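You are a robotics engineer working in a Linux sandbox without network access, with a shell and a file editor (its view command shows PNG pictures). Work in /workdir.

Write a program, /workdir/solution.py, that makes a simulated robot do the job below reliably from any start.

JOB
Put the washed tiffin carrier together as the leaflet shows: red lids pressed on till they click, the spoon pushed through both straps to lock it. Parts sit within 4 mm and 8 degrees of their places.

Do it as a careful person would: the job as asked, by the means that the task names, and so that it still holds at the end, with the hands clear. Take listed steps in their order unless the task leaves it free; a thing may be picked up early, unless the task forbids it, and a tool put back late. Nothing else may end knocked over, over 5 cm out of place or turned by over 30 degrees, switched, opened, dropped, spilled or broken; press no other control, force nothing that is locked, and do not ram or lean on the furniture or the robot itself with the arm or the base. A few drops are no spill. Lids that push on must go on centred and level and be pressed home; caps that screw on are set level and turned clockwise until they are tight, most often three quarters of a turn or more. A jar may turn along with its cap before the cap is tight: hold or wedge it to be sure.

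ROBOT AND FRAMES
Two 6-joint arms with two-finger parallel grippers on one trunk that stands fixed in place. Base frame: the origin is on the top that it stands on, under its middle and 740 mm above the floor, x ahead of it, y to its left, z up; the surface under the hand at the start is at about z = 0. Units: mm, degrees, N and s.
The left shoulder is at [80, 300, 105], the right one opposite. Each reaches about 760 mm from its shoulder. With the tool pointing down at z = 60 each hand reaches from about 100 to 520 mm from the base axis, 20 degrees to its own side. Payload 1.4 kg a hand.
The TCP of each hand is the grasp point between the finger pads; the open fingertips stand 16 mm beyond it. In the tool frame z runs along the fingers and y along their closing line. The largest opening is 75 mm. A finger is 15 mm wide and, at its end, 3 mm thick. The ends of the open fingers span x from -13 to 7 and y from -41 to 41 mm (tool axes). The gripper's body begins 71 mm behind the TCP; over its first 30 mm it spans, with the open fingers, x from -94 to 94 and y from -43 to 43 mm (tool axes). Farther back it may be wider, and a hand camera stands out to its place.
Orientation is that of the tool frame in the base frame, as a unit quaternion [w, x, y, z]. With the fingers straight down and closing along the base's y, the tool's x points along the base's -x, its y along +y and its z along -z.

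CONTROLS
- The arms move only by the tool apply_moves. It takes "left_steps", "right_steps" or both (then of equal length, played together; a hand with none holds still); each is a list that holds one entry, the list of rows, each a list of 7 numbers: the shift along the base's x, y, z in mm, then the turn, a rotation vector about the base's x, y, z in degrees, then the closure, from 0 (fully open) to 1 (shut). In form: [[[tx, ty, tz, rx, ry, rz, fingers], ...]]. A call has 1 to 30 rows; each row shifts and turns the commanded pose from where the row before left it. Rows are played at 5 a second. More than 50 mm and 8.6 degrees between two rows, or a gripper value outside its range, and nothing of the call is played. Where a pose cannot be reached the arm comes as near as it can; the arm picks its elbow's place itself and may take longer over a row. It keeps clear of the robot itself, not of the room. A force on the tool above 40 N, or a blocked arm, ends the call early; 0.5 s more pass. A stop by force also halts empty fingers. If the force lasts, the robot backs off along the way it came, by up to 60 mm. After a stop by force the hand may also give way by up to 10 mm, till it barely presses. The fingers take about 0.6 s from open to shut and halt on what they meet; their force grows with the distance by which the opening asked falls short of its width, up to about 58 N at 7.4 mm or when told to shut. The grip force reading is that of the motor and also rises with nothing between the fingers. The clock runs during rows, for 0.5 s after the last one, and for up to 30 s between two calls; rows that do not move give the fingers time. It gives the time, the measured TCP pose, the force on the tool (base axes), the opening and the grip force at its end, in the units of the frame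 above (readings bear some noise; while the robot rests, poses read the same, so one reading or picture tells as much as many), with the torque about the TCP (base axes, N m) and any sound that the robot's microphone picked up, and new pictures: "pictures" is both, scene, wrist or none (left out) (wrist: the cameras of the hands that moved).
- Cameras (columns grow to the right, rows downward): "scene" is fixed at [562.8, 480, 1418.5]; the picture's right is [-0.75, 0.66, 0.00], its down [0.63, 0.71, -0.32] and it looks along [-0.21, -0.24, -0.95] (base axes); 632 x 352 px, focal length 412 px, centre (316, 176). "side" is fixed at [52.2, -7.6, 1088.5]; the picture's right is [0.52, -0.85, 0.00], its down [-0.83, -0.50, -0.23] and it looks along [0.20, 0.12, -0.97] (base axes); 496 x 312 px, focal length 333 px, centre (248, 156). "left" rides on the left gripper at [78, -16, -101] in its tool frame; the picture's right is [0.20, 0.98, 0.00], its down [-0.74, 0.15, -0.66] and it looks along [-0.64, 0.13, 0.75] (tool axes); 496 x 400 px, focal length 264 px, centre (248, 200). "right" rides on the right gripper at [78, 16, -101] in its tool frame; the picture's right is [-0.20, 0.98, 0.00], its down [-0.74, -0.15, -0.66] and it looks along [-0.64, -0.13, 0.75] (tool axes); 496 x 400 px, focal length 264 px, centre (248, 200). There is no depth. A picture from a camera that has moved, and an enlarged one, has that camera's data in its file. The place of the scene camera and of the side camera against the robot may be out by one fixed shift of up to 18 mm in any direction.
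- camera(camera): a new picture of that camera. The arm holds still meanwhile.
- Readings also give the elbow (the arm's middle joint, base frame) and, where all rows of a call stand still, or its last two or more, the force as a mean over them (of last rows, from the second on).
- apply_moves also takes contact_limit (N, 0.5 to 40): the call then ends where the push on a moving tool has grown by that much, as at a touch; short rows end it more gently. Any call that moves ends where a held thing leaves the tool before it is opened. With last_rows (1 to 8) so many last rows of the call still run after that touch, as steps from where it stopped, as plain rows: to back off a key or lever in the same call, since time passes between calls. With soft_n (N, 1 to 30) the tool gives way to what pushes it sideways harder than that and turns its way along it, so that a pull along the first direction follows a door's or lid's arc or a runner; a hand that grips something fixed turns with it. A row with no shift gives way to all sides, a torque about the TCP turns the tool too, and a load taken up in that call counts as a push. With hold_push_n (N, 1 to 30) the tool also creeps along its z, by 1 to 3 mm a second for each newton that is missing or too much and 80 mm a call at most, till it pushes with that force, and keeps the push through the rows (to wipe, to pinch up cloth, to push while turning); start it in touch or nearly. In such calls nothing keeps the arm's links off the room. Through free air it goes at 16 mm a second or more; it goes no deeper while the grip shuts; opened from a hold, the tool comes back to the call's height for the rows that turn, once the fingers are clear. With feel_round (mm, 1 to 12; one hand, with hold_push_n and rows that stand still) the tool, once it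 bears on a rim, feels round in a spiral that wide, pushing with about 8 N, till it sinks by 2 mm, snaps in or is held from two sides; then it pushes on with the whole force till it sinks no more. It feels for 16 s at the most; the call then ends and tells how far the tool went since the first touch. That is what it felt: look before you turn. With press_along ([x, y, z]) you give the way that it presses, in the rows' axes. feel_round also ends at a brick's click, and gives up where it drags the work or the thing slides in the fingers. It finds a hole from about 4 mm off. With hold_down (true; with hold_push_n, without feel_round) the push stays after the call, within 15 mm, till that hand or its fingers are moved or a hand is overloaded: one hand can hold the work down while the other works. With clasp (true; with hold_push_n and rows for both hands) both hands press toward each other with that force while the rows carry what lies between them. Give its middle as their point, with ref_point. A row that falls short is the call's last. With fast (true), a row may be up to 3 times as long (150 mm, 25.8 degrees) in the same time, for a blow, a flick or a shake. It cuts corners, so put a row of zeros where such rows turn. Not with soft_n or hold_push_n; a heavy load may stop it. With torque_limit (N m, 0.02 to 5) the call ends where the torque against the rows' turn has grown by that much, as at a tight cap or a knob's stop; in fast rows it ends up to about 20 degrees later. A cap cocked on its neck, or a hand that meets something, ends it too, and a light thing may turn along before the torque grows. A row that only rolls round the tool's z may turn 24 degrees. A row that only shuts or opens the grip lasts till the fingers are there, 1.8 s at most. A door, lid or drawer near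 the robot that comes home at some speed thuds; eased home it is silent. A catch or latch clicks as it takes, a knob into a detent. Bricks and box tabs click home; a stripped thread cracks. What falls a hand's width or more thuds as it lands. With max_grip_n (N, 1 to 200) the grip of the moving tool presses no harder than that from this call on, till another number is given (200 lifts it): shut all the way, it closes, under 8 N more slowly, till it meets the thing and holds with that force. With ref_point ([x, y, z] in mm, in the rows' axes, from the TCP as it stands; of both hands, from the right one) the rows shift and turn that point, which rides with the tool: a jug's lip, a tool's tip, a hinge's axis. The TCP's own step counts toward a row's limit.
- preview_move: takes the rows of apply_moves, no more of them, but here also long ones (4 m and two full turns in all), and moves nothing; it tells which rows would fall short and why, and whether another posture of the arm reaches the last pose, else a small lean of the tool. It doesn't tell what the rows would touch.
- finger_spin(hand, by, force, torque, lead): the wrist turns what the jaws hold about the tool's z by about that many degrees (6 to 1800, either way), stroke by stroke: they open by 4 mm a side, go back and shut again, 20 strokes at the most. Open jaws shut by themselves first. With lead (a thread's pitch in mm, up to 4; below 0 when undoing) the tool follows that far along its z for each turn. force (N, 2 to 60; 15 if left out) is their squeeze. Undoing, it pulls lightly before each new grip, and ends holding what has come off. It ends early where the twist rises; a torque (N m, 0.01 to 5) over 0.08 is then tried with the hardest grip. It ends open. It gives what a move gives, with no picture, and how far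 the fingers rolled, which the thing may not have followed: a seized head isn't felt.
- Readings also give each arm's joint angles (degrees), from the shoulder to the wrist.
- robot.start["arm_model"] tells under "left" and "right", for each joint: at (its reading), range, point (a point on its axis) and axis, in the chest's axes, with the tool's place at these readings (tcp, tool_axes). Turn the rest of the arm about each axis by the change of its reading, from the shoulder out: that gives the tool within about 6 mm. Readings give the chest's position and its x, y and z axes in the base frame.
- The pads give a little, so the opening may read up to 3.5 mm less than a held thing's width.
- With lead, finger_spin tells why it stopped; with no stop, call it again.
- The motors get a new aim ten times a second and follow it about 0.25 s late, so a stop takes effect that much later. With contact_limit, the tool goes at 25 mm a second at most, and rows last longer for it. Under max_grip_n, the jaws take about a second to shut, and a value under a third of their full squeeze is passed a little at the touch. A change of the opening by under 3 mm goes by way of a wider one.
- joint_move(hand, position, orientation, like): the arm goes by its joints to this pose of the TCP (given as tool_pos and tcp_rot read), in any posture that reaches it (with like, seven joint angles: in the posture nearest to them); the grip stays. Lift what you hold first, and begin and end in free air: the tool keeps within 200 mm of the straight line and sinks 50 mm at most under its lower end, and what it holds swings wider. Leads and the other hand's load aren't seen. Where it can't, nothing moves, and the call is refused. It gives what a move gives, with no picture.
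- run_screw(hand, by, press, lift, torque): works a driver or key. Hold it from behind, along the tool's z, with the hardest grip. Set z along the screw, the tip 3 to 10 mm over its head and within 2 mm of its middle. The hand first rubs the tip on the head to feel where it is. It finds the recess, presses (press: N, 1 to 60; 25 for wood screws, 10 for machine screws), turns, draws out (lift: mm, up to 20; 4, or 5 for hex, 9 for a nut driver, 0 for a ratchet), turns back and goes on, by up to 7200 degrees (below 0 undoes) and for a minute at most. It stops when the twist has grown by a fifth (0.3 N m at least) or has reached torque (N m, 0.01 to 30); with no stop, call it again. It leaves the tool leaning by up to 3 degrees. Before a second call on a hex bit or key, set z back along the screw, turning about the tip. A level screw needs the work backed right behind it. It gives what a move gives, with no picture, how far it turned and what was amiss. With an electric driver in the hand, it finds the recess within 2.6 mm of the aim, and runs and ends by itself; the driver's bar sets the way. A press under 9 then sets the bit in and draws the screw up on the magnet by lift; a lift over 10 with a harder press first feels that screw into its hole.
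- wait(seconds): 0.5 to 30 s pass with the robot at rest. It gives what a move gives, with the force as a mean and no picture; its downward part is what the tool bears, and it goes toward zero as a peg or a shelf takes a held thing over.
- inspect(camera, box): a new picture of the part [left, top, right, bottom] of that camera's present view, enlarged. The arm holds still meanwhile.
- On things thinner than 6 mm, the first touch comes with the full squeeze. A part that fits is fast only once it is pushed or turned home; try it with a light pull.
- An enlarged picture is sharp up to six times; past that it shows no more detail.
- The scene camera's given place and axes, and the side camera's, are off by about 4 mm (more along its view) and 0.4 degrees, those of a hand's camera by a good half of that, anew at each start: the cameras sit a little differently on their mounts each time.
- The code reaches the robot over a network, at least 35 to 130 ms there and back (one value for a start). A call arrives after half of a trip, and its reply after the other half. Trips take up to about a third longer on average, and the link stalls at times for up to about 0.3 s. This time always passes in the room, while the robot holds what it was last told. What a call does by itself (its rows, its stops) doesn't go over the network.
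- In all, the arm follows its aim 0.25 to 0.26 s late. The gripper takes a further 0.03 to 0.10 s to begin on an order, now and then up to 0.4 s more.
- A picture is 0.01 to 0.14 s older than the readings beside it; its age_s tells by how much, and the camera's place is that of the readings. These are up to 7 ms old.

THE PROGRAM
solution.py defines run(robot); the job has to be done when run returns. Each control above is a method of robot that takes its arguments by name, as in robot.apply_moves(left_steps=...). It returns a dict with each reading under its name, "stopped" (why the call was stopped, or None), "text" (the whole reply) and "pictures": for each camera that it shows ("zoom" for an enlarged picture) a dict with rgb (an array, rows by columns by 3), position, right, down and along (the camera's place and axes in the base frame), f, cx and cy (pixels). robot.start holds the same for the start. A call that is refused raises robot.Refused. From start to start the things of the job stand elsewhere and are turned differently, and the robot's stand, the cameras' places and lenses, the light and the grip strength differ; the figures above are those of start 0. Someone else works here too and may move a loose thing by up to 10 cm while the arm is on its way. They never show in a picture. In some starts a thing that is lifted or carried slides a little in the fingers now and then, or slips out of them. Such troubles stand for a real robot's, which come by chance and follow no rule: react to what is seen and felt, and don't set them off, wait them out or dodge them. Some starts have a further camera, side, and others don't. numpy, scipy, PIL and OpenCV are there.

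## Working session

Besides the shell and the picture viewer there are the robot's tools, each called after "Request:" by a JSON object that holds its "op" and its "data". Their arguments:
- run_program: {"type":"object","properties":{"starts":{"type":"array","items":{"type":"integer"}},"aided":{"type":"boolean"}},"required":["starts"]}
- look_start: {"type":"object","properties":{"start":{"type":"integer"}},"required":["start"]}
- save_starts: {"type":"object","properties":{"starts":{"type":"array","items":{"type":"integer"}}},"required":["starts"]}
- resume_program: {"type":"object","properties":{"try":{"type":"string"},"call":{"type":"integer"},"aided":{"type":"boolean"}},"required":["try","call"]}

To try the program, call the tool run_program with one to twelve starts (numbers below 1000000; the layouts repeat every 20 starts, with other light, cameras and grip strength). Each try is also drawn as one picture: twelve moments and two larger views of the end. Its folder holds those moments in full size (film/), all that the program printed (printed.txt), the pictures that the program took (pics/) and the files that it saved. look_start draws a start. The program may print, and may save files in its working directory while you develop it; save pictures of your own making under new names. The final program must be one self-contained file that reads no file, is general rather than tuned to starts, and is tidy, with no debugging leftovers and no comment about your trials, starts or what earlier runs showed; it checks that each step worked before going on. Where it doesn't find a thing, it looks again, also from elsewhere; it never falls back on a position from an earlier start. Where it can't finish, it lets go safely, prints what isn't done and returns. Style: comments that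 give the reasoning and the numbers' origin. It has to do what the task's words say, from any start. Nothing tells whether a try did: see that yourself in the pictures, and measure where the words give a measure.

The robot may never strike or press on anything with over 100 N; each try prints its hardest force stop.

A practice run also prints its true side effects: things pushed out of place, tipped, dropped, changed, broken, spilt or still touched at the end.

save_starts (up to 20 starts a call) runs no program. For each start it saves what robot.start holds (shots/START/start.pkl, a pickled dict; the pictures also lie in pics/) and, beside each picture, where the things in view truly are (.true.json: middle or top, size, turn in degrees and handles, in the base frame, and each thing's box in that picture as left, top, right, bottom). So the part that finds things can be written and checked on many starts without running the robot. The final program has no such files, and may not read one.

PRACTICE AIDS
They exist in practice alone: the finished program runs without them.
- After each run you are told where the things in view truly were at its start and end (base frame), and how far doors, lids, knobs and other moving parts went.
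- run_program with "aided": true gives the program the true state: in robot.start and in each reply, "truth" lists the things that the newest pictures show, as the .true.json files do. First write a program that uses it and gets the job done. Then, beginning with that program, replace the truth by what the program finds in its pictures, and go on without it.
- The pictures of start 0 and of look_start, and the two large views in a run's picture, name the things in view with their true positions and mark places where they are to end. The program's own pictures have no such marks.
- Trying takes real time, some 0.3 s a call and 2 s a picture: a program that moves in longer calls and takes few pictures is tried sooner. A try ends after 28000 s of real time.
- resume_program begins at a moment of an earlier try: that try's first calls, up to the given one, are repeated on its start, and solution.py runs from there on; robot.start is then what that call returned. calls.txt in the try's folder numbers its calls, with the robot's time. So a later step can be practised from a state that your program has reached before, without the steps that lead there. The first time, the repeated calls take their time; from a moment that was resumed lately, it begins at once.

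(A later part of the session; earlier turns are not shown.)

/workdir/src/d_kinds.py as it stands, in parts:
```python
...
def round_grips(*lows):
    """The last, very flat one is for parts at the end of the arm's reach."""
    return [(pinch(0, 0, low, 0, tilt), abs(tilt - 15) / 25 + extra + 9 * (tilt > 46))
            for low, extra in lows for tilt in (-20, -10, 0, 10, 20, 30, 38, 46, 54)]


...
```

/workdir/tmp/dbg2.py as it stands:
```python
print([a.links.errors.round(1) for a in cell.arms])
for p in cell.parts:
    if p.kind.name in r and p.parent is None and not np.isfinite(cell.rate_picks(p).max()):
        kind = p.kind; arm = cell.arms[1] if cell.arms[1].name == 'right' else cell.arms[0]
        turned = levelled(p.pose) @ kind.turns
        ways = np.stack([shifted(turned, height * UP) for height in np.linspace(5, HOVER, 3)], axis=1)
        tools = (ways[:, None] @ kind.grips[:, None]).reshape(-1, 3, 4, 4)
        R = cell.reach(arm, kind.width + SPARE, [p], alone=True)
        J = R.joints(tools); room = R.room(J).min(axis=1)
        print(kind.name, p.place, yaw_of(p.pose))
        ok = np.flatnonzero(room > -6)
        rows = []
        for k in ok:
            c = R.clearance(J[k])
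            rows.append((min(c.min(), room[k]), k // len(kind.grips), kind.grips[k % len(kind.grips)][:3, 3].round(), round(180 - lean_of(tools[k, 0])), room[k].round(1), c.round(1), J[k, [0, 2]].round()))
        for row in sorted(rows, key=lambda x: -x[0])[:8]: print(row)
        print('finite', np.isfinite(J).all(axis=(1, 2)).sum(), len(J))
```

```bash
cd /workdir && export OMP_NUM_THREADS=1 && sed -i 's/for tilt in (-20, -10, 0, 10, 20, 30, 38, 46, 54)\]/for tilt in (-20, -10, 0, 10, 20, 30, 38, 46, 50)]/' src/d_kinds.py && (DBG=../dbg2.py python3 fuzz.py 130 > tmp/f1.txt 2>&1 & DBG=../dbg2.py timeout 90 python3 fuzz.py 123 > tmp/f2.txt 2>&1; wait); uniq -c tmp/f1.txt | tail -12 | cut -c1-220; uniq -c tmp/f2.txt | tail -8 | cut -c1-220; (python3 mock.py 0 2 4 6 8 10 12 14 16 18 > tmp/m1.txt 2>&1 & python3 mock.py 1 3 5 7 9 11 13 15 17 19 > tmp/m2.txt 2>&1; wait); grep -h "DONE\|FAIL\|TROUBLE\|Error" tmp/m1.txt tmp/m2.txt
```

```text
      1    shove red lid [475. 103.   0.] -> [504. 138.   0.]
      1    TROUBLE the red lid isn't where it was
      1    REFIND red lid
      1    shove flat lid [468. -25.   4.] -> [441. -84.   4.]
      1    TROUBLE the flat lid isn't where it was
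      1    REFIND flat lid
      1    shove pot [ 295. -219.    4.] -> [ 313. -172.    4.]
      1    TROUBLE the pot isn't where it was
      1    REFIND pot
      1 SEED 130 DONE calls 881 cpu 37
      1    shove frame [229. 152.   0.] -> [194. 158.   0.]
      1    shove red lid [ 355. -208.    4.] -> [ 288. -275.    4.]
      1    TROUBLE the red lid isn't where it was
      1    REFIND red lid
      1    shove pot [ 494. -279.    4.] -> [ 468. -255.    4.]
      1    TROUBLE the pot isn't where it was
      1    REFIND pot
      1 SEED 123 DONE calls 961 cpu 35
0 DONE calls 926 pics 218 robot s 1184 cpu 39
2 DONE calls 872 pics 207 robot s 1102 cpu 36
4 DONE calls 807 pics 196 robot s 1058 cpu 37
6 DONE calls 901 pics 212 robot s 1144 cpu 35
8 DONE calls 934 pics 219 robot s 1185 cpu 35
10 DONE calls 875 pics 206 robot s 1098 cpu 33
12 DONE calls 937 pics 218 robot s 1199 cpu 35
14 DONE calls 937 pics 218 robot s 1209 cpu 32
16 DONE calls 819 pics 196 robot s 1076 cpu 34
18 DONE calls 840 pics 202 robot s 1066 cpu 29
1 DONE calls 901 pics 213 robot s 1160 cpu 36
3 DONE calls 814 pics 190 robot s 1062 cpu 35
5 DONE calls 957 pics 221 robot s 1216 cpu 44
7 DONE calls 835 pics 195 robot s 1096 cpu 36
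9 DONE calls 792 pics 190 robot s 1030 cpu 37
11 DONE calls 836 pics 202 robot s 1054 cpu 36
13 DONE calls 898 pics 213 robot s 1135 cpu 34
15 DONE calls 892 pics 212 robot s 1137 cpu 33
17 DONE calls 784 pics 190 robot s 1015 cpu 33
19 DONE calls 786 pics 190 robot s 1008 cpu 30
```

```bash
cd /workdir && cat e9.py && cat src/z_debug.py && ./build.sh e9.py && rm -rf tmp/src_run036 && cp -r src tmp/src_run036 && df -h /workdir | tail -1
```

```text
_run = run
def run(robot):
    try: _run(Spy(robot))
    except Exception: say(traceback.format_exc()); print(traceback.format_exc()[-300:])

# ---------------- development only ----------------
import resource, pickle, time, sys, traceback
np.set_printoptions(suppress=True, linewidth=200, precision=2)
LOG = open('log.txt', 'w'); STATE = dict(n=0, t=0.0, pic=0)
def say(*a): print(f"[{STATE['n']} {STATE['t']:.0f}s]", *a, file=LOG, flush=True)
class Spy:
    def __init__(s, r): s.r = r; s.start = r.start; s.Refused = r.Refused; s.truth = r.start.get('truth')
    def __getattr__(s, name):
        def call(**k):
            STATE['n'] += 1; reply = getattr(s.r, name)(**k); STATE['t'] = reply.get('time_s', STATE['t'])
            if reply.get('truth'): s.truth = reply['truth']
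            odd = {a: b for a, b in reply.items() if b is not None and not (a.startswith(('left_', 'right_', 'chest')) or a in ('text', 'time_s', 'pictures', 'truth') or 'joints allow' in a or 'times; it' in a or a in ('taken', 'head pan, tilt', 'stops so far'))}
            if odd: say('  reply', str(odd)[:300])
            return reply
        return call
_snap = Cell.snap
def snap(self, name, box=None):
    p = _snap(self, name, box); p.n = STATE['n']; p.name = name; STATE['pic'] += 1; p.pic = STATE['pic']; return p
Cell.snap = snap
_see = Cell.see
def see(self, picture, camera, part, *a, **k):
    guess = self.belief.relative(part, camera)[0]; doubt = self.belief.doubt(part, camera); blockers = self.blockers(camera, part); before = part.local
    t = time.process_time(); global fit_pose; fits = []; plain = fit_pose
    def spy(*a, **k): f = plain(*a, **k); fits.append(f); return f
    fit_pose = spy
    try: fit = _see(self, picture, camera, part, *a, **k)
    finally: fit_pose = plain
    f = fit or max((f for f in fits if f), key=lambda f: f.score, default=None); n = getattr(picture, 'n', 0)
    say(f"  see {n} {part.kind.name}:", 'OK' if fit else 'NO', *[f and f"{f.support:.2f}/{f.surprise:.0f}/{f.count}" for f in fits], f and step_between(guess, f.in_camera).round(1), 'sd', np.sqrt(np.diag(doubt))[:3].round(1))
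    STATE.setdefault('sees', []).append(dict(n=n, pic=getattr(picture, 'pic', 0), cam=getattr(picture, 'name', None), joints={a.name: a.joints for a in self.arms}, part=self.parts.index(part) if part in self.parts else -1, pose=part.pose, info=f and f.information, kind=part.kind.name, guess=guess, doubt=doubt, found=f and f.in_camera, ok=bool(fit), f=picture.f, centre=picture.centre, blockers=[(describe(s), T) for s, T in blockers], guessed=Outline(picture, part.shape, guess, blockers).pixels.astype(np.float32), pixels=f and Outline(picture, part.shape, f.in_camera, blockers).pixels.astype(np.float32), matched=f and f.matched))
    with open('sees.pkl', 'ab') as out: pickle.dump(STATE['sees'].pop(), out)
    return fit
Cell.see = see
def shapes_by_name():
    d = {k: v.shape for k, v in globals().items() if isinstance(v, Kind)}
    d.update({f'F{s}': FINGERS[s] for s in BOTH}); d.update({f'P{s}': PALMS[s] for s in BOTH}); d['RAIL'] = RAIL; return d
def describe(s):
    if isinstance(s, Placed): return next((k for k, v in shapes_by_name().items() if v is s.inner), None), s.frame
    return ('rod', s.a, s.b, s.radius) if isinstance(s, Rod) else (None, None)
_glide = Cell.glide
def glide(self, arm, tool, point=(0, 0, 0), *a, **k):
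    r = _glide(self, arm, tool, point, *a, **k); s, t = arm.miss(tool, point)
    say(f"    glide {arm.name[0]} z={carry(tool, point)[2]:.1f} miss", s.round(1), round(norm(t), 1), 'F', arm.force.round(0), r or ''); return r
Cell.glide = glide
def show_truth(cell, part):
    for x in cell.robot.truth or ():
        if norm(np.array(x['centre'][:2]) - part.place[:2]) < 12 and abs(x['foot_top_z'][0] - part.place[2]) < 8: say('   truth', x['name'], x['centre'], x['yaw'], x['tilt'], x['foot_top_z'], 'belief', part.place, round(yaw_of(part.pose), 1))
def traced(cls, name):
    plain = getattr(cls, name)
    def call(self, arm, *a, **k):
        save_state(self)
        say(name.upper(), arm.name, getattr(getattr(a[0], 'kind', None), 'name', '') if a else ''); part = arm.held
        r = plain(self, arm, *a, **k)
        if name == 'place': show_truth(self, part)
        if name == 'pick': say('   width', arm.width)
        return r
    setattr(cls, name, call)
for _n in ('pick', 'place'): traced(Handling, _n)
def save_state(cell):
    with open(f'state_{STATE["n"]:04d}.pkl', 'wb') as out: pickle.dump(dump(cell), out)
def dump(cell):
    nodes = cell.belief.nodes; ix = lambda n: None if n is None else nodes.index(n)
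    return dict(cov=cell.belief.covariance, nodes=[(type(n).__name__, getattr(getattr(n, 'kind', None), 'name', None), ix(n.parent), n.local, getattr(n, 'errors', None), getattr(n, 'home', None)) for n in nodes],
                parts=[ix(p) for p in cell.parts], trays=[ix(p) for p in cell.trays], missing=[ix(p) for p in cell.missing], room=cell.room.local,
                arms=[(a.aim, a.sag, a.opening, ix(a.held)) for a in cell.arms], joints=[a.joints for a in cell.arms], widths=[a.width for a in cell.arms],
                confirmed=[ix(p) for p in cell.parts if p.confirmed], lenses={k: (v.f, v.centre, v.frame, v.rgb.shape) for k, v in cell.lenses.items()})
def restore(cell, d):
    kinds = {v.name: v for v in globals().values() if isinstance(v, Kind)}; nodes = cell.belief.nodes
    while len(nodes) > sum(n[1] is None for n in d['nodes']): nodes.pop(); cell.posts.pop('side'); cell.lenses.pop('side')
    while len(nodes) < len(d['nodes']) and d['nodes'][len(nodes)][1] is None: cell.posts['side'] = cell.belief.add(Node(None, np.eye(4)), *np.zeros(6))
    n = nodes[-1].slot.stop; cell.belief.covariance = cell.belief.covariance[:n, :n]
    cell.everything = [cell.belief.add(Part(kinds[k], None, np.eye(4)), *np.zeros(6)) for _, k, *_ in d['nodes'][len(nodes):]]
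    for n, (_, _, parent, local, errors, home) in zip(nodes, d['nodes']):
        if errors is not None: n.errors, n.home = errors, home; n.set_joints(n.joints)
        else: n.parent, n.local = None if parent is None else nodes[parent], local
    cell.belief.covariance = d['cov']; cell.parts, cell.trays, cell.missing = ([nodes[k] for k in d[key]] for key in ('parts', 'trays', 'missing')); cell.room = Part(ROOM, cell.trays[0], d['room'])
    for a, (aim, sag, opening, held) in zip(cell.arms, d['arms']): a.aim, a.sag, a.opening, a.held = aim, sag, opening, None if held is None else nodes[held]
    for a, q, w in zip(cell.arms, d.get('joints', ()), d.get('widths', ())): a.links.set_joints(q); a.width = w
    for k in d.get('confirmed', d['parts']): nodes[k].confirmed = True
    for k, (f, c, T, shape) in d.get('lenses', {}).items(): cell.lenses[k] = Picture(dict(rgb=np.zeros(shape, np.uint8), f=f, cx=c[0] + .5, cy=c[1] + .5, position=T[:3, 3], right=T[:3, 0], down=T[:3, 1], along=T[:3, 2]))
_put = Job.put
def put(self, seat):
    for part in self.parts if STATE.get('resumed') else ():
        if part.kind is seat.kind and part.parent is seat.base and norm(part.place - seat.pose[:3, 3]) < 18: seat.part = part; return part
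    save_state(self); say('PUT', seat.kind.name, 'cpu', round(time.process_time()), 'MB', resource.getrusage(0).ru_maxrss // 1024); return _put(self, seat)
Job.put = put
def resumed(robot, run, call):
    class Start:
        start = pickle.load(open(f'/workdir/shots/{int(run.split("start")[1]) % 20}/start.pkl', 'rb'))
    cell = Job(Start); restore(cell, pickle.load(open(f'/workdir/runs/{run}/state_{call:04d}.pkl', 'rb')))
    cell.robot = Spy(robot); STATE.update(n=call, resumed=True)
    return cell, next(p for p in cell.parts if p.kind is FRAME)
2936 solution.py
/dev/vda        252G  7.6G   74G  10% /
```

Request:
{"op": "run_program", "data": {"starts": [103,105,106,107,90,91,92,94,97,99]}}

```text
start 103: the program ran to its end; ended at 2611 s after 2106 calls; force stops 0; side effects: none; picture: runs/036_start103/film.png
truly, at the start (base frame, mm): tiffin frame middle [229.0, 152.0, 92.0], turned 3.0 degrees; two-well tin middle [290.0, 330.0, 28.0], turned -50.0 degrees; pickle pot middle [579.0, -146.0, 15.0], turned -58.0 degrees; pickle pot middle [586.0, -272.0, 15.0], turned 15.0 degrees; two-well tin middle [290.0, 490.0, 28.0], turned -50.0 degrees; pickle pot middle [57.0, -89.0, 15.0], turned 162.0 degrees; pickle pot middle [494.0, -279.0, 19.0], turned 7.0 degrees; deep grooved tin middle [450.0, 330.0, 33.0], turned -50.0 degrees; long divider middle [495.0, -180.0, 18.0], turned -90.0 degrees; short divider middle [445.0, -180.0, 18.0], turned -90.0 degrees; flat inner lid middle [468.0, -25.0, 11.0], turned -90.0 degrees; black-knobbed lid middle [450.0, 490.0, 15.0], turned -90.0 degrees; carrying handle middle [336.0, -362.0, 28.0], turned 169.0 degrees; locking spoon middle [235.0, -90.0, 14.0], turned -90.0 degrees;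 pickle pot lid middle [475.0, 125.0, 5.0], turned 172.0 degrees; pickle pot lid middle [319.0, 24.0, 9.0], turned 104.0 degrees
truly, at the end (base frame, mm): tiffin frame middle [215.0, 144.0, 92.0], turned 21.0 degrees; two-well tin middle [218.0, 144.0, 124.0], turned 21.0 degrees; pickle pot middle [209.0, 173.0, 119.0], turned 49.0 degrees; pickle pot middle [206.0, 173.0, 23.0], turned 121.0 degrees; two-well tin middle [217.0, 144.0, 28.0], turned -159.0 degrees; pickle pot middle [228.0, 117.0, 23.0], turned -106.0 degrees; pickle pot middle [229.0, 116.0, 119.0], turned -58.0 degrees; deep grooved tin middle [218.0, 144.0, 76.0], turned -158.0 degrees; long divider middle [218.0, 144.0, 66.0], turned 22.0 degrees; short divider middle [218.0, 144.0, 66.0], turned -68.0 degrees; flat inner lid middle [219.0, 146.0, 87.0], turned -45.0 degrees; black-knobbed lid middle [219.0, 145.0, 152.0], turned -153.0 degrees; carrying handle middle [214.0, 143.0, 191.0], turned -159.0 degrees; locking spoon middle [228.0, 147.0, 167.0], turned 20.0 degrees; pickle pot lid middle [229.0, 116.0, 132.0], turned 144.0 degrees; pickle pot lid middle [208.0, 173.0, 132.0], turned 138.0 degrees
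Amiss: the short divider doesn't go into its place.
Amiss: the spoon has slid too far in the hand.
Amiss: the spoon sticks on its way in.
Amiss: the left hand doesn't get to where it is sent.
Amiss: the spoon sticks on its way in.
The tiffin carrier is put together and locked.

start 105: the program ran to its end; ended at 1563 s after 1259 calls; force stops 0; side effects: none; picture: runs/036_start105/film.png
truly, at the start (base frame, mm): tiffin frame middle [304.0, 150.0, 92.0], turned -5.0 degrees; two-well tin middle [290.0, 330.0, 28.0], turned -50.0 degrees; pickle pot middle [379.0, -168.0, 19.0], turned 105.0 degrees; pickle pot middle [236.0, -242.0, 19.0], turned -33.0 degrees; two-well tin middle [290.0, 490.0, 28.0], turned -50.0 degrees; pickle pot middle [258.0, -382.0, 15.0], turned 10.0 degrees; pickle pot middle [452.0, -45.0, 19.0], turned -56.0 degrees; deep grooved tin middle [467.0, 315.0, 33.0], turned 94.0 degrees; long divider middle [495.0, -180.0, 18.0], turned -90.0 degrees; short divider middle [445.0, -180.0, 18.0], turned -90.0 degrees; flat inner lid middle [591.0, -148.0, 7.0], turned -85.0 degrees; black-knobbed lid middle [450.0, 490.0, 15.0], turned -90.0 degrees; carrying handle middle [364.0, -271.0, 32.0], turned -176.0 degrees; locking spoon middle [235.0, -90.0, 14.0], turned -90.0 degrees; pickle pot lid middle [161.0, 53.0, 5.0], turned -97.0 degrees; pickle pot lid middle [442.0, 97.0, 5.0], turned 167.0 degrees
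truly, at the end (base frame, mm): tiffin frame middle [289.0, 141.0, 92.0], turned -89.0 degrees; two-well tin middle [290.0, 140.0, 124.0], turned -89.0 degrees; pickle pot middle [320.0, 138.0, 119.0], turned -173.0 degrees; pickle pot middle [319.0, 139.0, 23.0], turned 72.0 degrees; two-well tin middle [290.0, 140.0, 28.0], turned -89.0 degrees; pickle pot middle [261.0, 138.0, 119.0], turned -101.0 degrees; pickle pot middle [260.0, 139.0, 23.0], turned -86.0 degrees; deep grooved tin middle [290.0, 139.0, 76.0], turned 90.0 degrees; long divider middle [290.0, 139.0, 66.0], turned -89.0 degrees; short divider middle [290.0, 140.0, 66.0], turned 1.0 degrees; flat inner lid middle [291.0, 141.0, 87.0], turned -126.0 degrees; black-knobbed lid middle [289.0, 139.0, 152.0], turned -155.0 degrees; carrying handle middle [289.0, 142.0, 191.0], turned -89.0 degrees; locking spoon middle [287.0, 128.0, 167.0], turned -89.0 degrees; pickle pot lid middle [320.0, 139.0, 132.0], turned 5.0 degrees; pickle pot lid middle [260.0, 139.0, 36.0], turned -157.0 degrees
Amiss: the frame isn't where it was.
The tiffin carrier is put together and locked.

start 106: the program ran to its end; ended at 1595 s after 1285 calls; force stops 0; side effects: none; picture: runs/036_start106/film.png
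truly, at the start (base frame, mm): tiffin frame middle [350.0, 150.0, 92.0], turned -90.0 degrees; two-well tin middle [290.0, 330.0, 28.0], turned -50.0 degrees; pickle pot middle [382.0, -149.0, 19.0], turned 89.0 degrees; pickle pot middle [212.0, 179.0, 15.0], turned 25.0 degrees; two-well tin middle [290.0, 490.0, 28.0], turned -50.0 degrees; pickle pot middle [106.0, 63.0, 15.0], turned 37.0 degrees; pickle pot middle [136.0, -34.0, 15.0], turned -17.0 degrees; deep grooved tin middle [450.0, 330.0, 33.0], turned -50.0 degrees; long divider middle [495.0, -180.0, 18.0], turned -90.0 degrees; short divider middle [445.0, -180.0, 18.0], turned -90.0 degrees; flat inner lid middle [468.0, -25.0, 11.0], turned -90.0 degrees; black-knobbed lid middle [450.0, 490.0, 15.0], turned -90.0 degrees; carrying handle middle [297.0, -384.0, 28.0], turned 20.0 degrees; locking spoon middle [235.0, -90.0, 14.0], turned -90.0 degrees; pickle pot lid middle [368.0, 15.0, 9.0], turned -90.0 degrees; pickle pot lid middle [339.0, -68.0, 9.0], turned 13.0 degrees
truly, at the end (base frame, mm): tiffin frame middle [350.0, 151.0, 92.0], turned -92.0 degrees; two-well tin middle [351.0, 150.0, 124.0], turned -93.0 degrees; pickle pot middle [322.0, 151.0, 118.0], turned 80.0 degrees; pickle pot middle [381.0, 148.0, 119.0], turned 5.0 degrees; two-well tin middle [351.0, 150.0, 28.0], turned -92.0 degrees; pickle pot middle [381.0, 148.0, 23.0], turned -164.0 degrees; pickle pot middle [322.0, 150.0, 23.0], turned -25.0 degrees; deep grooved tin middle [351.0, 150.0, 76.0], turned -92.0 degrees; long divider middle [351.0, 151.0, 66.0], turned -92.0 degrees; short divider middle [351.0, 150.0, 66.0], turned -2.0 degrees; flat inner lid middle [352.0, 150.0, 87.0], turned -86.0 degrees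; black-knobbed lid middle [352.0, 151.0, 152.0], turned -134.0 degrees; carrying handle middle [351.0, 151.0, 191.0], turned 88.0 degrees; locking spoon middle [349.0, 138.0, 167.0], turned -93.0 degrees; pickle pot lid middle [322.0, 150.0, 36.0], turned -27.0 degrees; pickle pot lid middle [381.0, 148.0, 132.0], turned 4.0 degrees
Amiss: the red lid isn't where it was.
The tiffin carrier is put together and locked.

start 107: the program ran to its end; ended at 1544 s after 1221 calls; force stops 0; side effects: none; picture: runs/036_start107/film.png
truly, at the start (base frame, mm): tiffin frame middle [282.0, 1.0, 92.0], turned -89.0 degrees; two-well tin middle [240.0, 180.0, 28.0], turned -50.0 degrees; pickle pot middle [130.0, -42.0, 15.0], turned 19.0 degrees; pickle pot middle [245.0, -213.0, 19.0], turned -90.0 degrees; two-well tin middle [240.0, 340.0, 28.0], turned -50.0 degrees; pickle pot middle [89.0, -147.0, 15.0], turned 17.0 degrees; pickle pot middle [569.0, -273.0, 15.0], turned -119.0 degrees; deep grooved tin middle [400.0, 180.0, 33.0], turned -50.0 degrees; long divider middle [445.0, -330.0, 18.0], turned -90.0 degrees; short divider middle [395.0, -330.0, 18.0], turned -90.0 degrees; flat inner lid middle [418.0, -175.0, 11.0], turned -90.0 degrees; black-knobbed lid middle [400.0, 340.0, 15.0], turned -90.0 degrees; carrying handle middle [352.0, -522.0, 28.0], turned -177.0 degrees; locking spoon middle [185.0, -240.0, 14.0], turned -90.0 degrees; pickle pot lid middle [261.0, -135.0, 9.0], turned -22.0 degrees; pickle pot lid middle [1.0, -139.0, 5.0], turned -10.0 degrees
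truly, at the end (base frame, mm): tiffin frame middle [282.0, 1.0, 92.0], turned -89.0 degrees; two-well tin middle [284.0, 1.0, 28.0], turned -89.0 degrees; pickle pot middle [312.0, 0.0, 23.0], turned -12.0 degrees; pickle pot middle [314.0, 0.0, 119.0], turned -14.0 degrees; two-well tin middle [284.0, 1.0, 124.0], turned -90.0 degrees; pickle pot middle [254.0, 1.0, 23.0], turned -37.0 degrees; pickle pot middle [254.0, 0.0, 118.0], turned -112.0 degrees; deep grooved tin middle [284.0, 1.0, 76.0], turned -89.0 degrees; long divider middle [284.0, 1.0, 66.0], turned 91.0 degrees; short divider middle [283.0, 1.0, 66.0], turned 1.0 degrees; flat inner lid middle [285.0, 1.0, 87.0], turned -60.0 degrees; black-knobbed lid middle [285.0, 0.0, 152.0], turned -180.0 degrees; carrying handle middle [282.0, 2.0, 191.0], turned -89.0 degrees; locking spoon middle [283.0, -12.0, 167.0], turned -89.0 degrees; pickle pot lid middle [314.0, 0.0, 132.0], turned -135.0 degrees; pickle pot lid middle [312.0, 0.0, 36.0], turned 128.0 degrees
Amiss: the fingers closed to 53.0 mm on the red lid.
The tiffin carrier is put together and locked.

start 90: the program ran to its end; ended at 1721 s after 1407 calls; force stops 0; side effects: none; picture: runs/036_start90/film.png
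truly, at the start (base frame, mm): tiffin frame middle [350.0, 150.0, 92.0], turned -90.0 degrees; two-well tin middle [290.0, 330.0, 28.0], turned -50.0 degrees; pickle pot middle [366.0, -134.0, 19.0], turned -12.0 degrees; pickle pot middle [204.0, 133.0, 15.0], turned -44.0 degrees; two-well tin middle [290.0, 490.0, 28.0], turned -50.0 degrees; pickle pot middle [62.0, -159.0, 15.0], turned 35.0 degrees; pickle pot middle [295.0, -219.0, 19.0], turned -90.0 degrees; deep grooved tin middle [450.0, 330.0, 33.0], turned -50.0 degrees; long divider middle [495.0, -180.0, 18.0], turned -90.0 degrees; short divider middle [445.0, -180.0, 18.0], turned -90.0 degrees; flat inner lid middle [468.0, -25.0, 11.0], turned -90.0 degrees; black-knobbed lid middle [450.0, 490.0, 15.0], turned -90.0 degrees; carrying handle middle [340.0, -287.0, 32.0], turned 0.0 degrees; locking spoon middle [235.0, -90.0, 14.0], turned -90.0 degrees; pickle pot lid middle [648.0, -118.0, 5.0], turned -14.0 degrees; pickle pot lid middle [314.0, -6.0, 9.0], turned -163.0 degrees
truly, at the end (base frame, mm): tiffin frame middle [350.0, 150.0, 92.0], turned -90.0 degrees; two-well tin middle [352.0, 149.0, 124.0], turned -90.0 degrees; pickle pot middle [382.0, 148.0, 119.0], turned -18.0 degrees; pickle pot middle [322.0, 148.0, 23.0], turned -83.0 degrees; two-well tin middle [351.0, 149.0, 28.0], turned -90.0 degrees; pickle pot middle [323.0, 148.0, 118.0], turned 138.0 degrees; pickle pot middle [381.0, 148.0, 23.0], turned 13.0 degrees; deep grooved tin middle [352.0, 149.0, 76.0], turned -90.0 degrees; long divider middle [352.0, 149.0, 66.0], turned -90.0 degrees; short divider middle [352.0, 148.0, 66.0], turned 0.0 degrees; flat inner lid middle [353.0, 149.0, 87.0], turned -120.0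 degrees; black-knobbed lid middle [353.0, 149.0, 152.0], turned -145.0 degrees; carrying handle middle [350.0, 151.0, 191.0], turned 90.0 degrees; locking spoon middle [350.0, 137.0, 167.0], turned -91.0 degrees; pickle pot lid middle [382.0, 148.0, 132.0], turned -105.0 degrees; pickle pot lid middle [381.0, 148.0, 36.0], turned -170.0 degrees
Amiss: the long divider has slid too far in the hand.
Amiss: the long divider sits badly in the hand.
Amiss: the red lid isn't where it was.
The tiffin carrier is put together and locked.

start 91: the program ran to its end; ended at 1569 s after 1283 calls; force stops 0; side effects: none; picture: runs/036_start91/film.png
truly, at the start (base frame, mm): tiffin frame middle [350.0, 150.0, 92.0], turned -90.0 degrees; two-well tin middle [290.0, 330.0, 28.0], turned -50.0 degrees; pickle pot middle [249.0, 142.0, 15.0], turned 167.0 degrees; pickle pot middle [472.0, 118.0, 15.0], turned 68.0 degrees; two-well tin middle [290.0, 490.0, 28.0], turned -50.0 degrees; pickle pot middle [377.0, -125.0, 19.0], turned 94.0 degrees; pickle pot middle [304.0, -267.0, 19.0], turned -162.0 degrees; deep grooved tin middle [450.0, 330.0, 33.0], turned -50.0 degrees; long divider middle [495.0, -180.0, 18.0], turned -90.0 degrees; short divider middle [445.0, -180.0, 18.0], turned -90.0 degrees; flat inner lid middle [468.0, -25.0, 11.0], turned -90.0 degrees; black-knobbed lid middle [450.0, 490.0, 15.0], turned -90.0 degrees; carrying handle middle [307.0, -385.0, 28.0], turned 168.0 degrees; locking spoon middle [235.0, -90.0, 14.0], turned -90.0 degrees; pickle pot lid middle [134.0, 33.0, 5.0], turned 82.0 degrees; pickle pot lid middle [297.0, -51.0, 9.0], turned 176.0 degrees
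truly, at the end (base frame, mm): tiffin frame middle [352.0, 150.0, 92.0], turned -91.0 degrees; two-well tin middle [353.0, 149.0, 124.0], turned -91.0 degrees; pickle pot middle [383.0, 148.0, 23.0], turned 172.0 degrees; pickle pot middle [323.0, 149.0, 23.0], turned -10.0 degrees; two-well tin middle [353.0, 149.0, 28.0], turned -90.0 degrees; pickle pot middle [384.0, 147.0, 118.0], turned 88.0 degrees; pickle pot middle [324.0, 148.0, 119.0], turned -169.0 degrees; deep grooved tin middle [352.0, 149.0, 76.0], turned -91.0 degrees; flat inner lid middle [354.0, 149.0, 87.0], turned -96.0 degrees; black-knobbed lid middle [352.0, 148.0, 152.0], turned -145.0 degrees; carrying handle middle [353.0, 151.0, 191.0], turned -91.0 degrees; locking spoon middle [351.0, 137.0, 167.0], turned -91.0 degrees; pickle pot lid middle [383.0, 148.0, 36.0], turned -128.0 degrees; pickle pot lid middle [323.0, 149.0, 36.0], turned 180.0 degrees; pickle pot lid middle [324.0, 148.0, 132.0], turned 80.0 degrees; pickle pot lid middle [384.0, 147.0, 132.0], turned 82.0 degrees
Amiss: the fingers met something on their way to the red lid.
Amiss: the fingers met something on their way to the red lid.
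The tiffin carrier is put together and locked.

start 92: the program ran to its end; ended at 1623 s after 1276 calls; force stops 0; side effects: none; picture: runs/036_start92/film.png
truly, at the start (base frame, mm): tiffin frame middle [392.0, 146.0, 92.0], turned -180.0 degrees; two-well tin middle [290.0, 330.0, 28.0], turned -50.0 degrees; pickle pot middle [83.0, -89.0, 15.0], turned 23.0 degrees; pickle pot middle [158.0, -221.0, 15.0], turned 171.0 degrees; two-well tin middle [290.0, 490.0, 28.0], turned -50.0 degrees; pickle pot middle [243.0, -288.0, 19.0], turned 18.0 degrees; pickle pot middle [376.0, -190.0, 19.0], turned -107.0 degrees; deep grooved tin middle [450.0, 330.0, 33.0], turned -50.0 degrees; long divider middle [495.0, -180.0, 18.0], turned -90.0 degrees; short divider middle [445.0, -180.0, 18.0], turned -90.0 degrees; flat inner lid middle [468.0, -25.0, 11.0], turned -90.0 degrees; black-knobbed lid middle [450.0, 490.0, 15.0], turned -90.0 degrees; carrying handle middle [369.0, -364.0, 28.0], turned -11.0 degrees; locking spoon middle [235.0, -90.0, 14.0], turned -90.0 degrees; pickle pot lid middle [120.0, 123.0, 5.0], turned 32.0 degrees; pickle pot lid middle [308.0, -61.0, 9.0], turned 67.0 degrees
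truly, at the end (base frame, mm): tiffin frame middle [271.0, 138.0, 92.0], turned -90.0 degrees; two-well tin middle [273.0, 138.0, 124.0], turned -90.0 degrees; pickle pot middle [302.0, 138.0, 23.0], turned -174.0 degrees; pickle pot middle [242.0, 138.0, 23.0], turned 165.0 degrees; two-well tin middle [272.0, 138.0, 28.0], turned -90.0 degrees; pickle pot middle [243.0, 137.0, 118.0], turned 13.0 degrees; pickle pot middle [303.0, 138.0, 119.0], turned -29.0 degrees; deep grooved tin middle [272.0, 138.0, 76.0], turned -90.0 degrees; long divider middle [272.0, 138.0, 66.0], turned -90.0 degrees; flat inner lid middle [274.0, 138.0, 87.0], turned -84.0 degrees; black-knobbed lid middle [272.0, 138.0, 152.0], turned -156.0 degrees; carrying handle middle [271.0, 139.0, 191.0], turned 91.0 degrees; locking spoon middle [270.0, 126.0, 167.0], turned -90.0 degrees; pickle pot lid middle [242.0, 138.0, 36.0], turned 50.0 degrees; pickle pot lid middle [302.0, 138.0, 36.0], turned 50.0 degrees; pickle pot lid middle [303.0, 137.0, 132.0], turned 37.0 degrees
The tiffin carrier is put together and locked.

start 94: the program ran to its end; ended at 1637 s after 1332 calls; force stops 0; side effects: none; picture: runs/036_start94/film.png
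truly, at the start (base frame, mm): tiffin frame middle [337.0, 147.0, 92.0], turned -93.0 degrees; two-well tin middle [290.0, 330.0, 28.0], turned -50.0 degrees; pickle pot middle [475.0, 155.0, 15.0], turned -89.0 degrees; pickle pot middle [337.0, -274.0, 19.0], turned -160.0 degrees; two-well tin middle [290.0, 490.0, 28.0], turned -50.0 degrees; pickle pot middle [575.0, -196.0, 15.0], turned -145.0 degrees; pickle pot middle [258.0, -271.0, 19.0], turned -55.0 degrees; deep grooved tin middle [450.0, 330.0, 33.0], turned -50.0 degrees; long divider middle [495.0, -180.0, 18.0], turned -90.0 degrees; short divider middle [445.0, -180.0, 18.0], turned -90.0 degrees; flat inner lid middle [468.0, -25.0, 11.0], turned -90.0 degrees; black-knobbed lid middle [450.0, 490.0, 15.0], turned -90.0 degrees; carrying handle middle [144.0, -80.0, 28.0], turned 61.0 degrees; locking spoon middle [235.0, -90.0, 14.0], turned -90.0 degrees; pickle pot lid middle [102.0, 125.0, 5.0], turned 166.0 degrees; pickle pot lid middle [360.0, -144.0, 9.0], turned 118.0 degrees
truly, at the end (base frame, mm): tiffin frame middle [338.0, 146.0, 92.0], turned -93.0 degrees; two-well tin middle [339.0, 145.0, 124.0], turned -93.0 degrees; pickle pot middle [368.0, 143.0, 23.0], turned -98.0 degrees; pickle pot middle [369.0, 142.0, 119.0], turned -110.0 degrees; two-well tin middle [338.0, 145.0, 28.0], turned -93.0 degrees; pickle pot middle [310.0, 145.0, 119.0], turned -142.0 degrees; pickle pot middle [308.0, 146.0, 23.0], turned 174.0 degrees; deep grooved tin middle [338.0, 145.0, 76.0], turned -92.0 degrees; long divider middle [339.0, 144.0, 66.0], turned -92.0 degrees; short divider middle [338.0, 144.0, 66.0], turned -2.0 degrees; flat inner lid middle [340.0, 144.0, 87.0], turned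 -110.0 degrees; black-knobbed lid middle [339.0, 144.0, 152.0], turned -147.0 degrees; carrying handle middle [338.0, 148.0, 191.0], turned 87.0 degrees; locking spoon middle [336.0, 134.0, 167.0], turned -93.0 degrees; pickle pot lid middle [368.0, 143.0, 36.0], turned -48.0 degrees; pickle pot lid middle [308.0, 146.0, 36.0], turned 142.0 degrees
The tiffin carrier is put together and locked.

start 97: the program ran to its end; ended at 1612 s after 1251 calls; force stops 0; side effects: none; picture: runs/036_start97/film.png
truly, at the start (base frame, mm): tiffin frame middle [300.0, 0.0, 92.0], turned -90.0 degrees; two-well tin middle [240.0, 180.0, 28.0], turned -50.0 degrees; pickle pot middle [307.0, -127.0, 19.0], turned -90.0 degrees; pickle pot middle [100.0, -29.0, 15.0], turned 98.0 degrees; two-well tin middle [236.0, 358.0, 28.0], turned 176.0 degrees; pickle pot middle [197.0, -380.0, 19.0], turned -2.0 degrees; pickle pot middle [-37.0, -191.0, 15.0], turned 170.0 degrees; deep grooved tin middle [400.0, 180.0, 33.0], turned -50.0 degrees; long divider middle [445.0, -330.0, 18.0], turned -90.0 degrees; short divider middle [395.0, -330.0, 18.0], turned -90.0 degrees; flat inner lid middle [418.0, -175.0, 11.0], turned -90.0 degrees; black-knobbed lid middle [400.0, 340.0, 15.0], turned -90.0 degrees; carrying handle middle [392.0, -432.0, 32.0], turned 172.0 degrees; locking spoon middle [185.0, -240.0, 14.0], turned -90.0 degrees; pickle pot lid middle [-20.0, -107.0, 5.0], turned 31.0 degrees; pickle pot lid middle [272.0, -210.0, 9.0], turned -44.0 degrees
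truly, at the end (base frame, mm): tiffin frame middle [300.0, 0.0, 92.0], turned -90.0 degrees; two-well tin middle [301.0, 0.0, 28.0], turned -91.0 degrees; pickle pot middle [330.0, 2.0, 119.0], turned -167.0 degrees; pickle pot middle [273.0, 2.0, 23.0], turned 78.0 degrees; two-well tin middle [301.0, 0.0, 124.0], turned 89.0 degrees; pickle pot middle [331.0, 1.0, 23.0], turned -34.0 degrees; pickle pot middle [271.0, 0.0, 118.0], turned 117.0 degrees; deep grooved tin middle [302.0, 0.0, 76.0], turned -91.0 degrees; long divider middle [302.0, 1.0, 66.0], turned -91.0 degrees; short divider middle [302.0, 0.0, 66.0], turned 179.0 degrees; flat inner lid middle [303.0, 1.0, 87.0], turned -157.0 degrees; black-knobbed lid middle [301.0, 0.0, 152.0], turned -145.0 degrees; carrying handle middle [301.0, 1.0, 191.0], turned -90.0 degrees; locking spoon middle [299.0, 14.0, 167.0], turned 90.0 degrees; pickle pot lid middle [330.0, 2.0, 132.0], turned -47.0 degrees; pickle pot lid middle [273.0, 2.0, 36.0], turned -136.0 degrees
The tiffin carrier is put together and locked.

start 99: the program ran to its end; ended at 1638 s after 1245 calls; force stops 0; side effects: none; picture: runs/036_start99/film.png
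truly, at the start (base frame, mm): tiffin frame middle [300.0, 0.0, 92.0], turned -90.0 degrees; two-well tin middle [240.0, 180.0, 28.0], turned -50.0 degrees; pickle pot middle [130.0, -162.0, 15.0], turned 180.0 degrees; pickle pot middle [267.0, -139.0, 19.0], turned 32.0 degrees; two-well tin middle [240.0, 340.0, 28.0], turned -50.0 degrees; pickle pot middle [344.0, -381.0, 19.0], turned 77.0 degrees; pickle pot middle [251.0, -428.0, 19.0], turned 177.0 degrees; deep grooved tin middle [400.0, 180.0, 33.0], turned -50.0 degrees; long divider middle [445.0, -330.0, 18.0], turned -90.0 degrees; short divider middle [395.0, -330.0, 18.0], turned -90.0 degrees; flat inner lid middle [378.0, -186.0, 11.0], turned -167.0 degrees; black-knobbed lid middle [400.0, 340.0, 15.0], turned -90.0 degrees; carrying handle middle [234.0, -522.0, 28.0], turned 9.0 degrees; locking spoon middle [185.0, -240.0, 14.0], turned -90.0 degrees; pickle pot lid middle [449.0, -441.0, 9.0], turned -153.0 degrees; pickle pot lid middle [549.0, -306.0, 5.0], turned 96.0 degrees
truly, at the end (base frame, mm): tiffin frame middle [300.0, 0.0, 92.0], turned -90.0 degrees; two-well tin middle [301.0, 1.0, 28.0], turned -90.0 degrees; pickle pot middle [329.0, 0.0, 118.0], turned -20.0 degrees; pickle pot middle [330.0, 2.0, 23.0], turned 14.0 degrees; two-well tin middle [299.0, 1.0, 124.0], turned -90.0 degrees; pickle pot middle [272.0, 2.0, 23.0], turned 68.0 degrees; pickle pot middle [270.0, 1.0, 119.0], turned -165.0 degrees; deep grooved tin middle [299.0, 1.0, 76.0], turned -89.0 degrees; flat inner lid middle [300.0, 3.0, 87.0], turned -124.0 degrees; black-knobbed lid middle [299.0, 1.0, 152.0], turned 180.0 degrees; carrying handle middle [300.0, -1.0, 191.0], turned 89.0 degrees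; locking spoon middle [299.0, -13.0, 167.0], turned -91.0 degrees; pickle pot lid middle [270.0, 1.0, 132.0], turned 57.0 degrees; pickle pot lid middle [330.0, -1.0, 132.0], turned -7.0 degrees
Amiss: the red lid isn't where it was.
Amiss: the spoon has slid too far in the hand.
The tiffin carrier is put together and locked.
```

View /workdir/runs/036_start103/film.png

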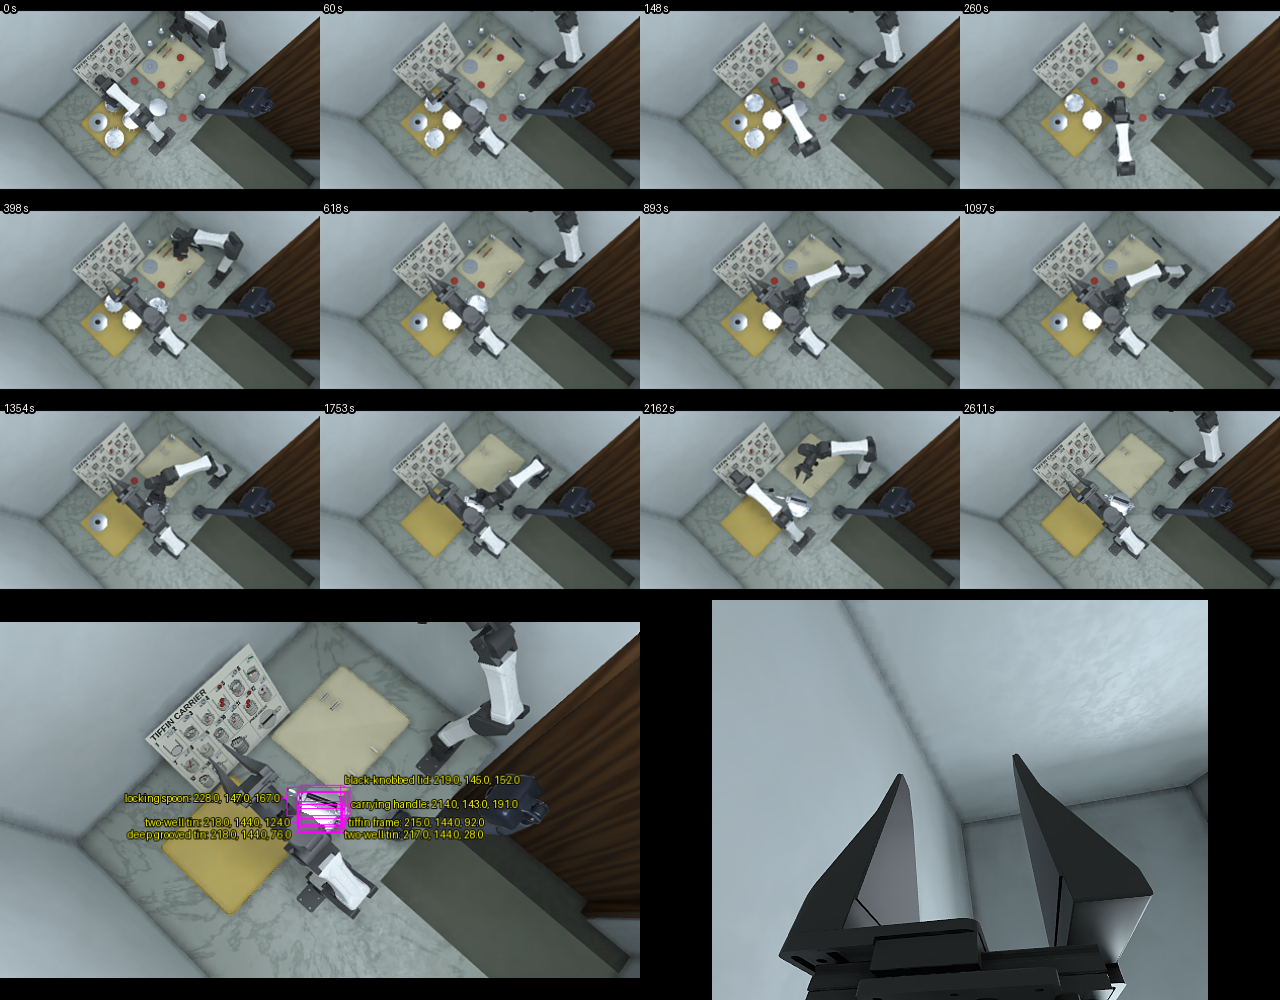

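```bash
cd /workdir && ls runs/036_start103 | grep -v state_ && ls runs/036_start103/film | head -40 && for s in 103 105 106 107 90 91 92 94 97 99; do echo "== $s"; grep -h "after\|PUT" runs/036_start$s/log.txt | awk '/PUT/{k=$4" "$5} /after/{print k, $0}' | grep -i "tin\|lid\|handle\|spoon" | cut -c1-100; done | head -120
```

```text
calls.txt
film
film.png
log.txt
pics
printed.txt
sees.pkl
solution.py
00_0s.png
01_60s.png
02_148s.png
03_260s.png
04_398s.png
05_618s.png
06_893s.png
07_1097s.png
08_1354s.png
09_1753s.png
10_2162s.png
11_2611s.png
== 103
two-well tin [179 260s]    after True [-0.04  0.38  0.08  0.06]
deep tin [438 612s]    after True [0.27 0.36 0.31 0.06]
flat lid [980 1222s]    after True [0.16 0.88 0.28 0.  ]
two-well tin [1047 1311s]    after True [0.2  1.12 0.08 1.14]
knobbed lid [1353 1698s]    after True [-0.03  1.1   0.12  0.  ]
handle cpu [1412 1772s]    after True [-0.1   0.39  0.07  0.24]
spoon cpu [1451 1820s]    after True [-0.21  3.64  0.2   0.96]
spoon cpu [1637 2065s]    after True [-0.07  5.43  0.06  0.62]
spoon cpu [1680 2114s]    after True [-0.02  1.4   0.02  0.72]
spoon cpu [1795 2280s]    after True [0.09 1.68 0.11 0.45]
spoon cpu [1835 2322s]    after True [-0.02  2.73  0.12  0.58]
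spoon cpu [2105 2606s]    after True [1.17 2.36 0.18 0.27]
== 105
two-well tin [172 241s]    after True [0.01 0.23 0.07 0.27]
deep tin [459 590s]    after True [0.2  0.33 0.19 0.24]
flat lid [751 951s]    after True [0.15 0.71 0.18 0.  ]
two-well tin [819 1031s]    after True [0.27 0.76 0.27 0.29]
knobbed lid [1107 1377s]    after True [-0.21  1.05  0.32  0.  ]
handle cpu [1163 1440s]    after True [-0.06  0.71  0.16  0.1 ]
spoon cpu [1258 1558s]    after True [-0.46  0.85  0.17  0.3 ]
== 106
two-well tin [113 152s]    after True [0.05 0.84 0.09 0.01]
deep tin [364 472s]    after True [0.07 0.68 0.34 0.21]
flat lid [674 850s]    after True [0.22 0.83 0.17 0.  ]
two-well tin [741 919s]    after True [0.07 0.52 0.14 0.18]
knobbed lid [1075 1326s]    after True [-0.12  0.61  0.04  0.  ]
handle cpu [1115 1376s]    after True [-0.32  0.89  0.13  0.14]
handle cpu [1165 1437s]    after True [-0.25  0.59  0.19  0.16]
spoon cpu [1284 1591s]    after True [0.06 0.19 0.17 1.15]
== 107
two-well tin [167 207s]    after True [-0.1   0.85  0.12  0.04]
deep tin [429 540s]    after True [0.21 0.52 0.15 0.63]
flat lid [615 784s]    after True [0.24 0.98 0.16 0.  ]
two-well tin [679 866s]    after True [0.19 0.62 0.29 0.13]
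knobbed lid [988 1256s]    after True [-0.02  0.55  0.27  0.  ]
handle cpu [1050 1326s]    after True [-0.31  0.23  0.15  0.65]
spoon cpu [1088 1376s]    after True [-0.26  4.52  0.13  0.26]
spoon cpu [1220 1539s]    after True [0.23 0.5  0.13 0.08]
== 90
two-well tin [121 155s]    after True [-0.11  0.83  0.05  0.34]
deep tin [370 464s]    after True [0.17 0.2  0.49 0.54]
flat lid [820 1015s]    after True [0.27 1.21 0.44 0.  ]
two-well tin [881 1078s]    after True [0.04 0.7  0.2  0.58]
knobbed lid [1220 1495s]    after True [-0.09  0.72  0.16  0.  ]
handle cpu [1296 1576s]    after True [0.04 0.82 0.19 0.28]
spoon cpu [1406 1716s]    after True [-0.49  0.39  0.16  1.14]
== 91
two-well tin [132 172s]    after True [-0.01  0.72  0.04  0.12]
deep tin [370 465s]    after True [0.11 0.15 0.34 0.15]
flat lid [698 860s]    after True [0.38 1.58 0.06 0.  ]
two-well tin [758 923s]    after True [0.3  0.59 0.24 0.06]
knobbed lid [1138 1390s]    after True [-0.25  1.36  0.13  0.  ]
handle cpu [1189 1451s]    after True [-0.08  0.55  0.28  0.1 ]
spoon cpu [1282 1564s]    after True [0.04 0.13 0.18 0.01]
== 92
two-well tin [155 222s]    after True [-0.18  0.05  0.1   0.54]
deep tin [442 575s]    after True [0.25 0.73 0.3  0.26]
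flat lid [705 907s]    after True [0.2  0.88 0.28 0.  ]
two-well tin [772 988s]    after True [0.13 0.13 0.18 0.49]
knobbed lid [1123 1429s]    after True [-0.29  0.8   0.04  0.  ]
handle cpu [1179 1494s]    after True [-0.11  0.43  0.11  0.04]
spoon cpu [1275 1618s]    after True [-0.06  0.21  0.04  0.35]
== 94
two-well tin [146 186s]    after True [-0.19  0.47  0.03  0.37]
deep tin [437 557s]    after True [0.15 0.26 0.23 0.58]
flat lid [747 933s]    after True [0.31 1.56 0.31 0.  ]
two-well tin [809 1002s]    after True [0.27 0.49 0.28 0.79]
knobbed lid [1178 1447s]    after True [-0.06  0.41  0.23  0.  ]
handle cpu [1229 1506s]    after True [-0.32  0.46  0.21  0.05]
spoon cpu [1331 1632s]    after True [0.3  0.13 0.07 0.27]
== 97
two-well tin [123 177s]    after True [-0.01  0.73  0.36  0.52]
deep tin [394 535s]    after True [0.28 0.34 0.17 0.22]
flat lid [706 897s]    after True [0.28 1.71 0.28 0.  ]
two-well tin [772 976s]    after True [0.01 0.77 0.31 1.34]
knobbed lid [1049 1340s]    after True [-0.12  0.39  0.11  0.  ]
handle cpu [1101 1404s]    after True [-0.19  0.31  0.11  0.2 ]
spoon cpu [1147 1465s]    after True [-0.12  2.05  0.02  0.2 ]
spoon cpu [1250 1607s]    after True [1.17 0.27 0.22 0.49]
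== 99
two-well tin [124 166s]    after True [0.03 0.5  0.14 0.14]
deep tin [399 537s]    after True [0.28 0.23 0.51 0.18]
flat lid [612 810s]    after True [0.34 2.01 0.37 0.  ]
two-well tin [679 894s]    after True [0.17 0.42 0.11 0.48]
knobbed lid [973 1279s]    after True [-0.11  1.    0.08  0.  ]
handle cpu [1029 1348s]    after True [-0.27  0.67  0.68  0.79]
spoon cpu [1072 1401s]    after True [-0.14  4.    0.14  0.39]
spoon cpu [1244 1632s]    after True [-0.01  0.07  0.32  0.28]
```

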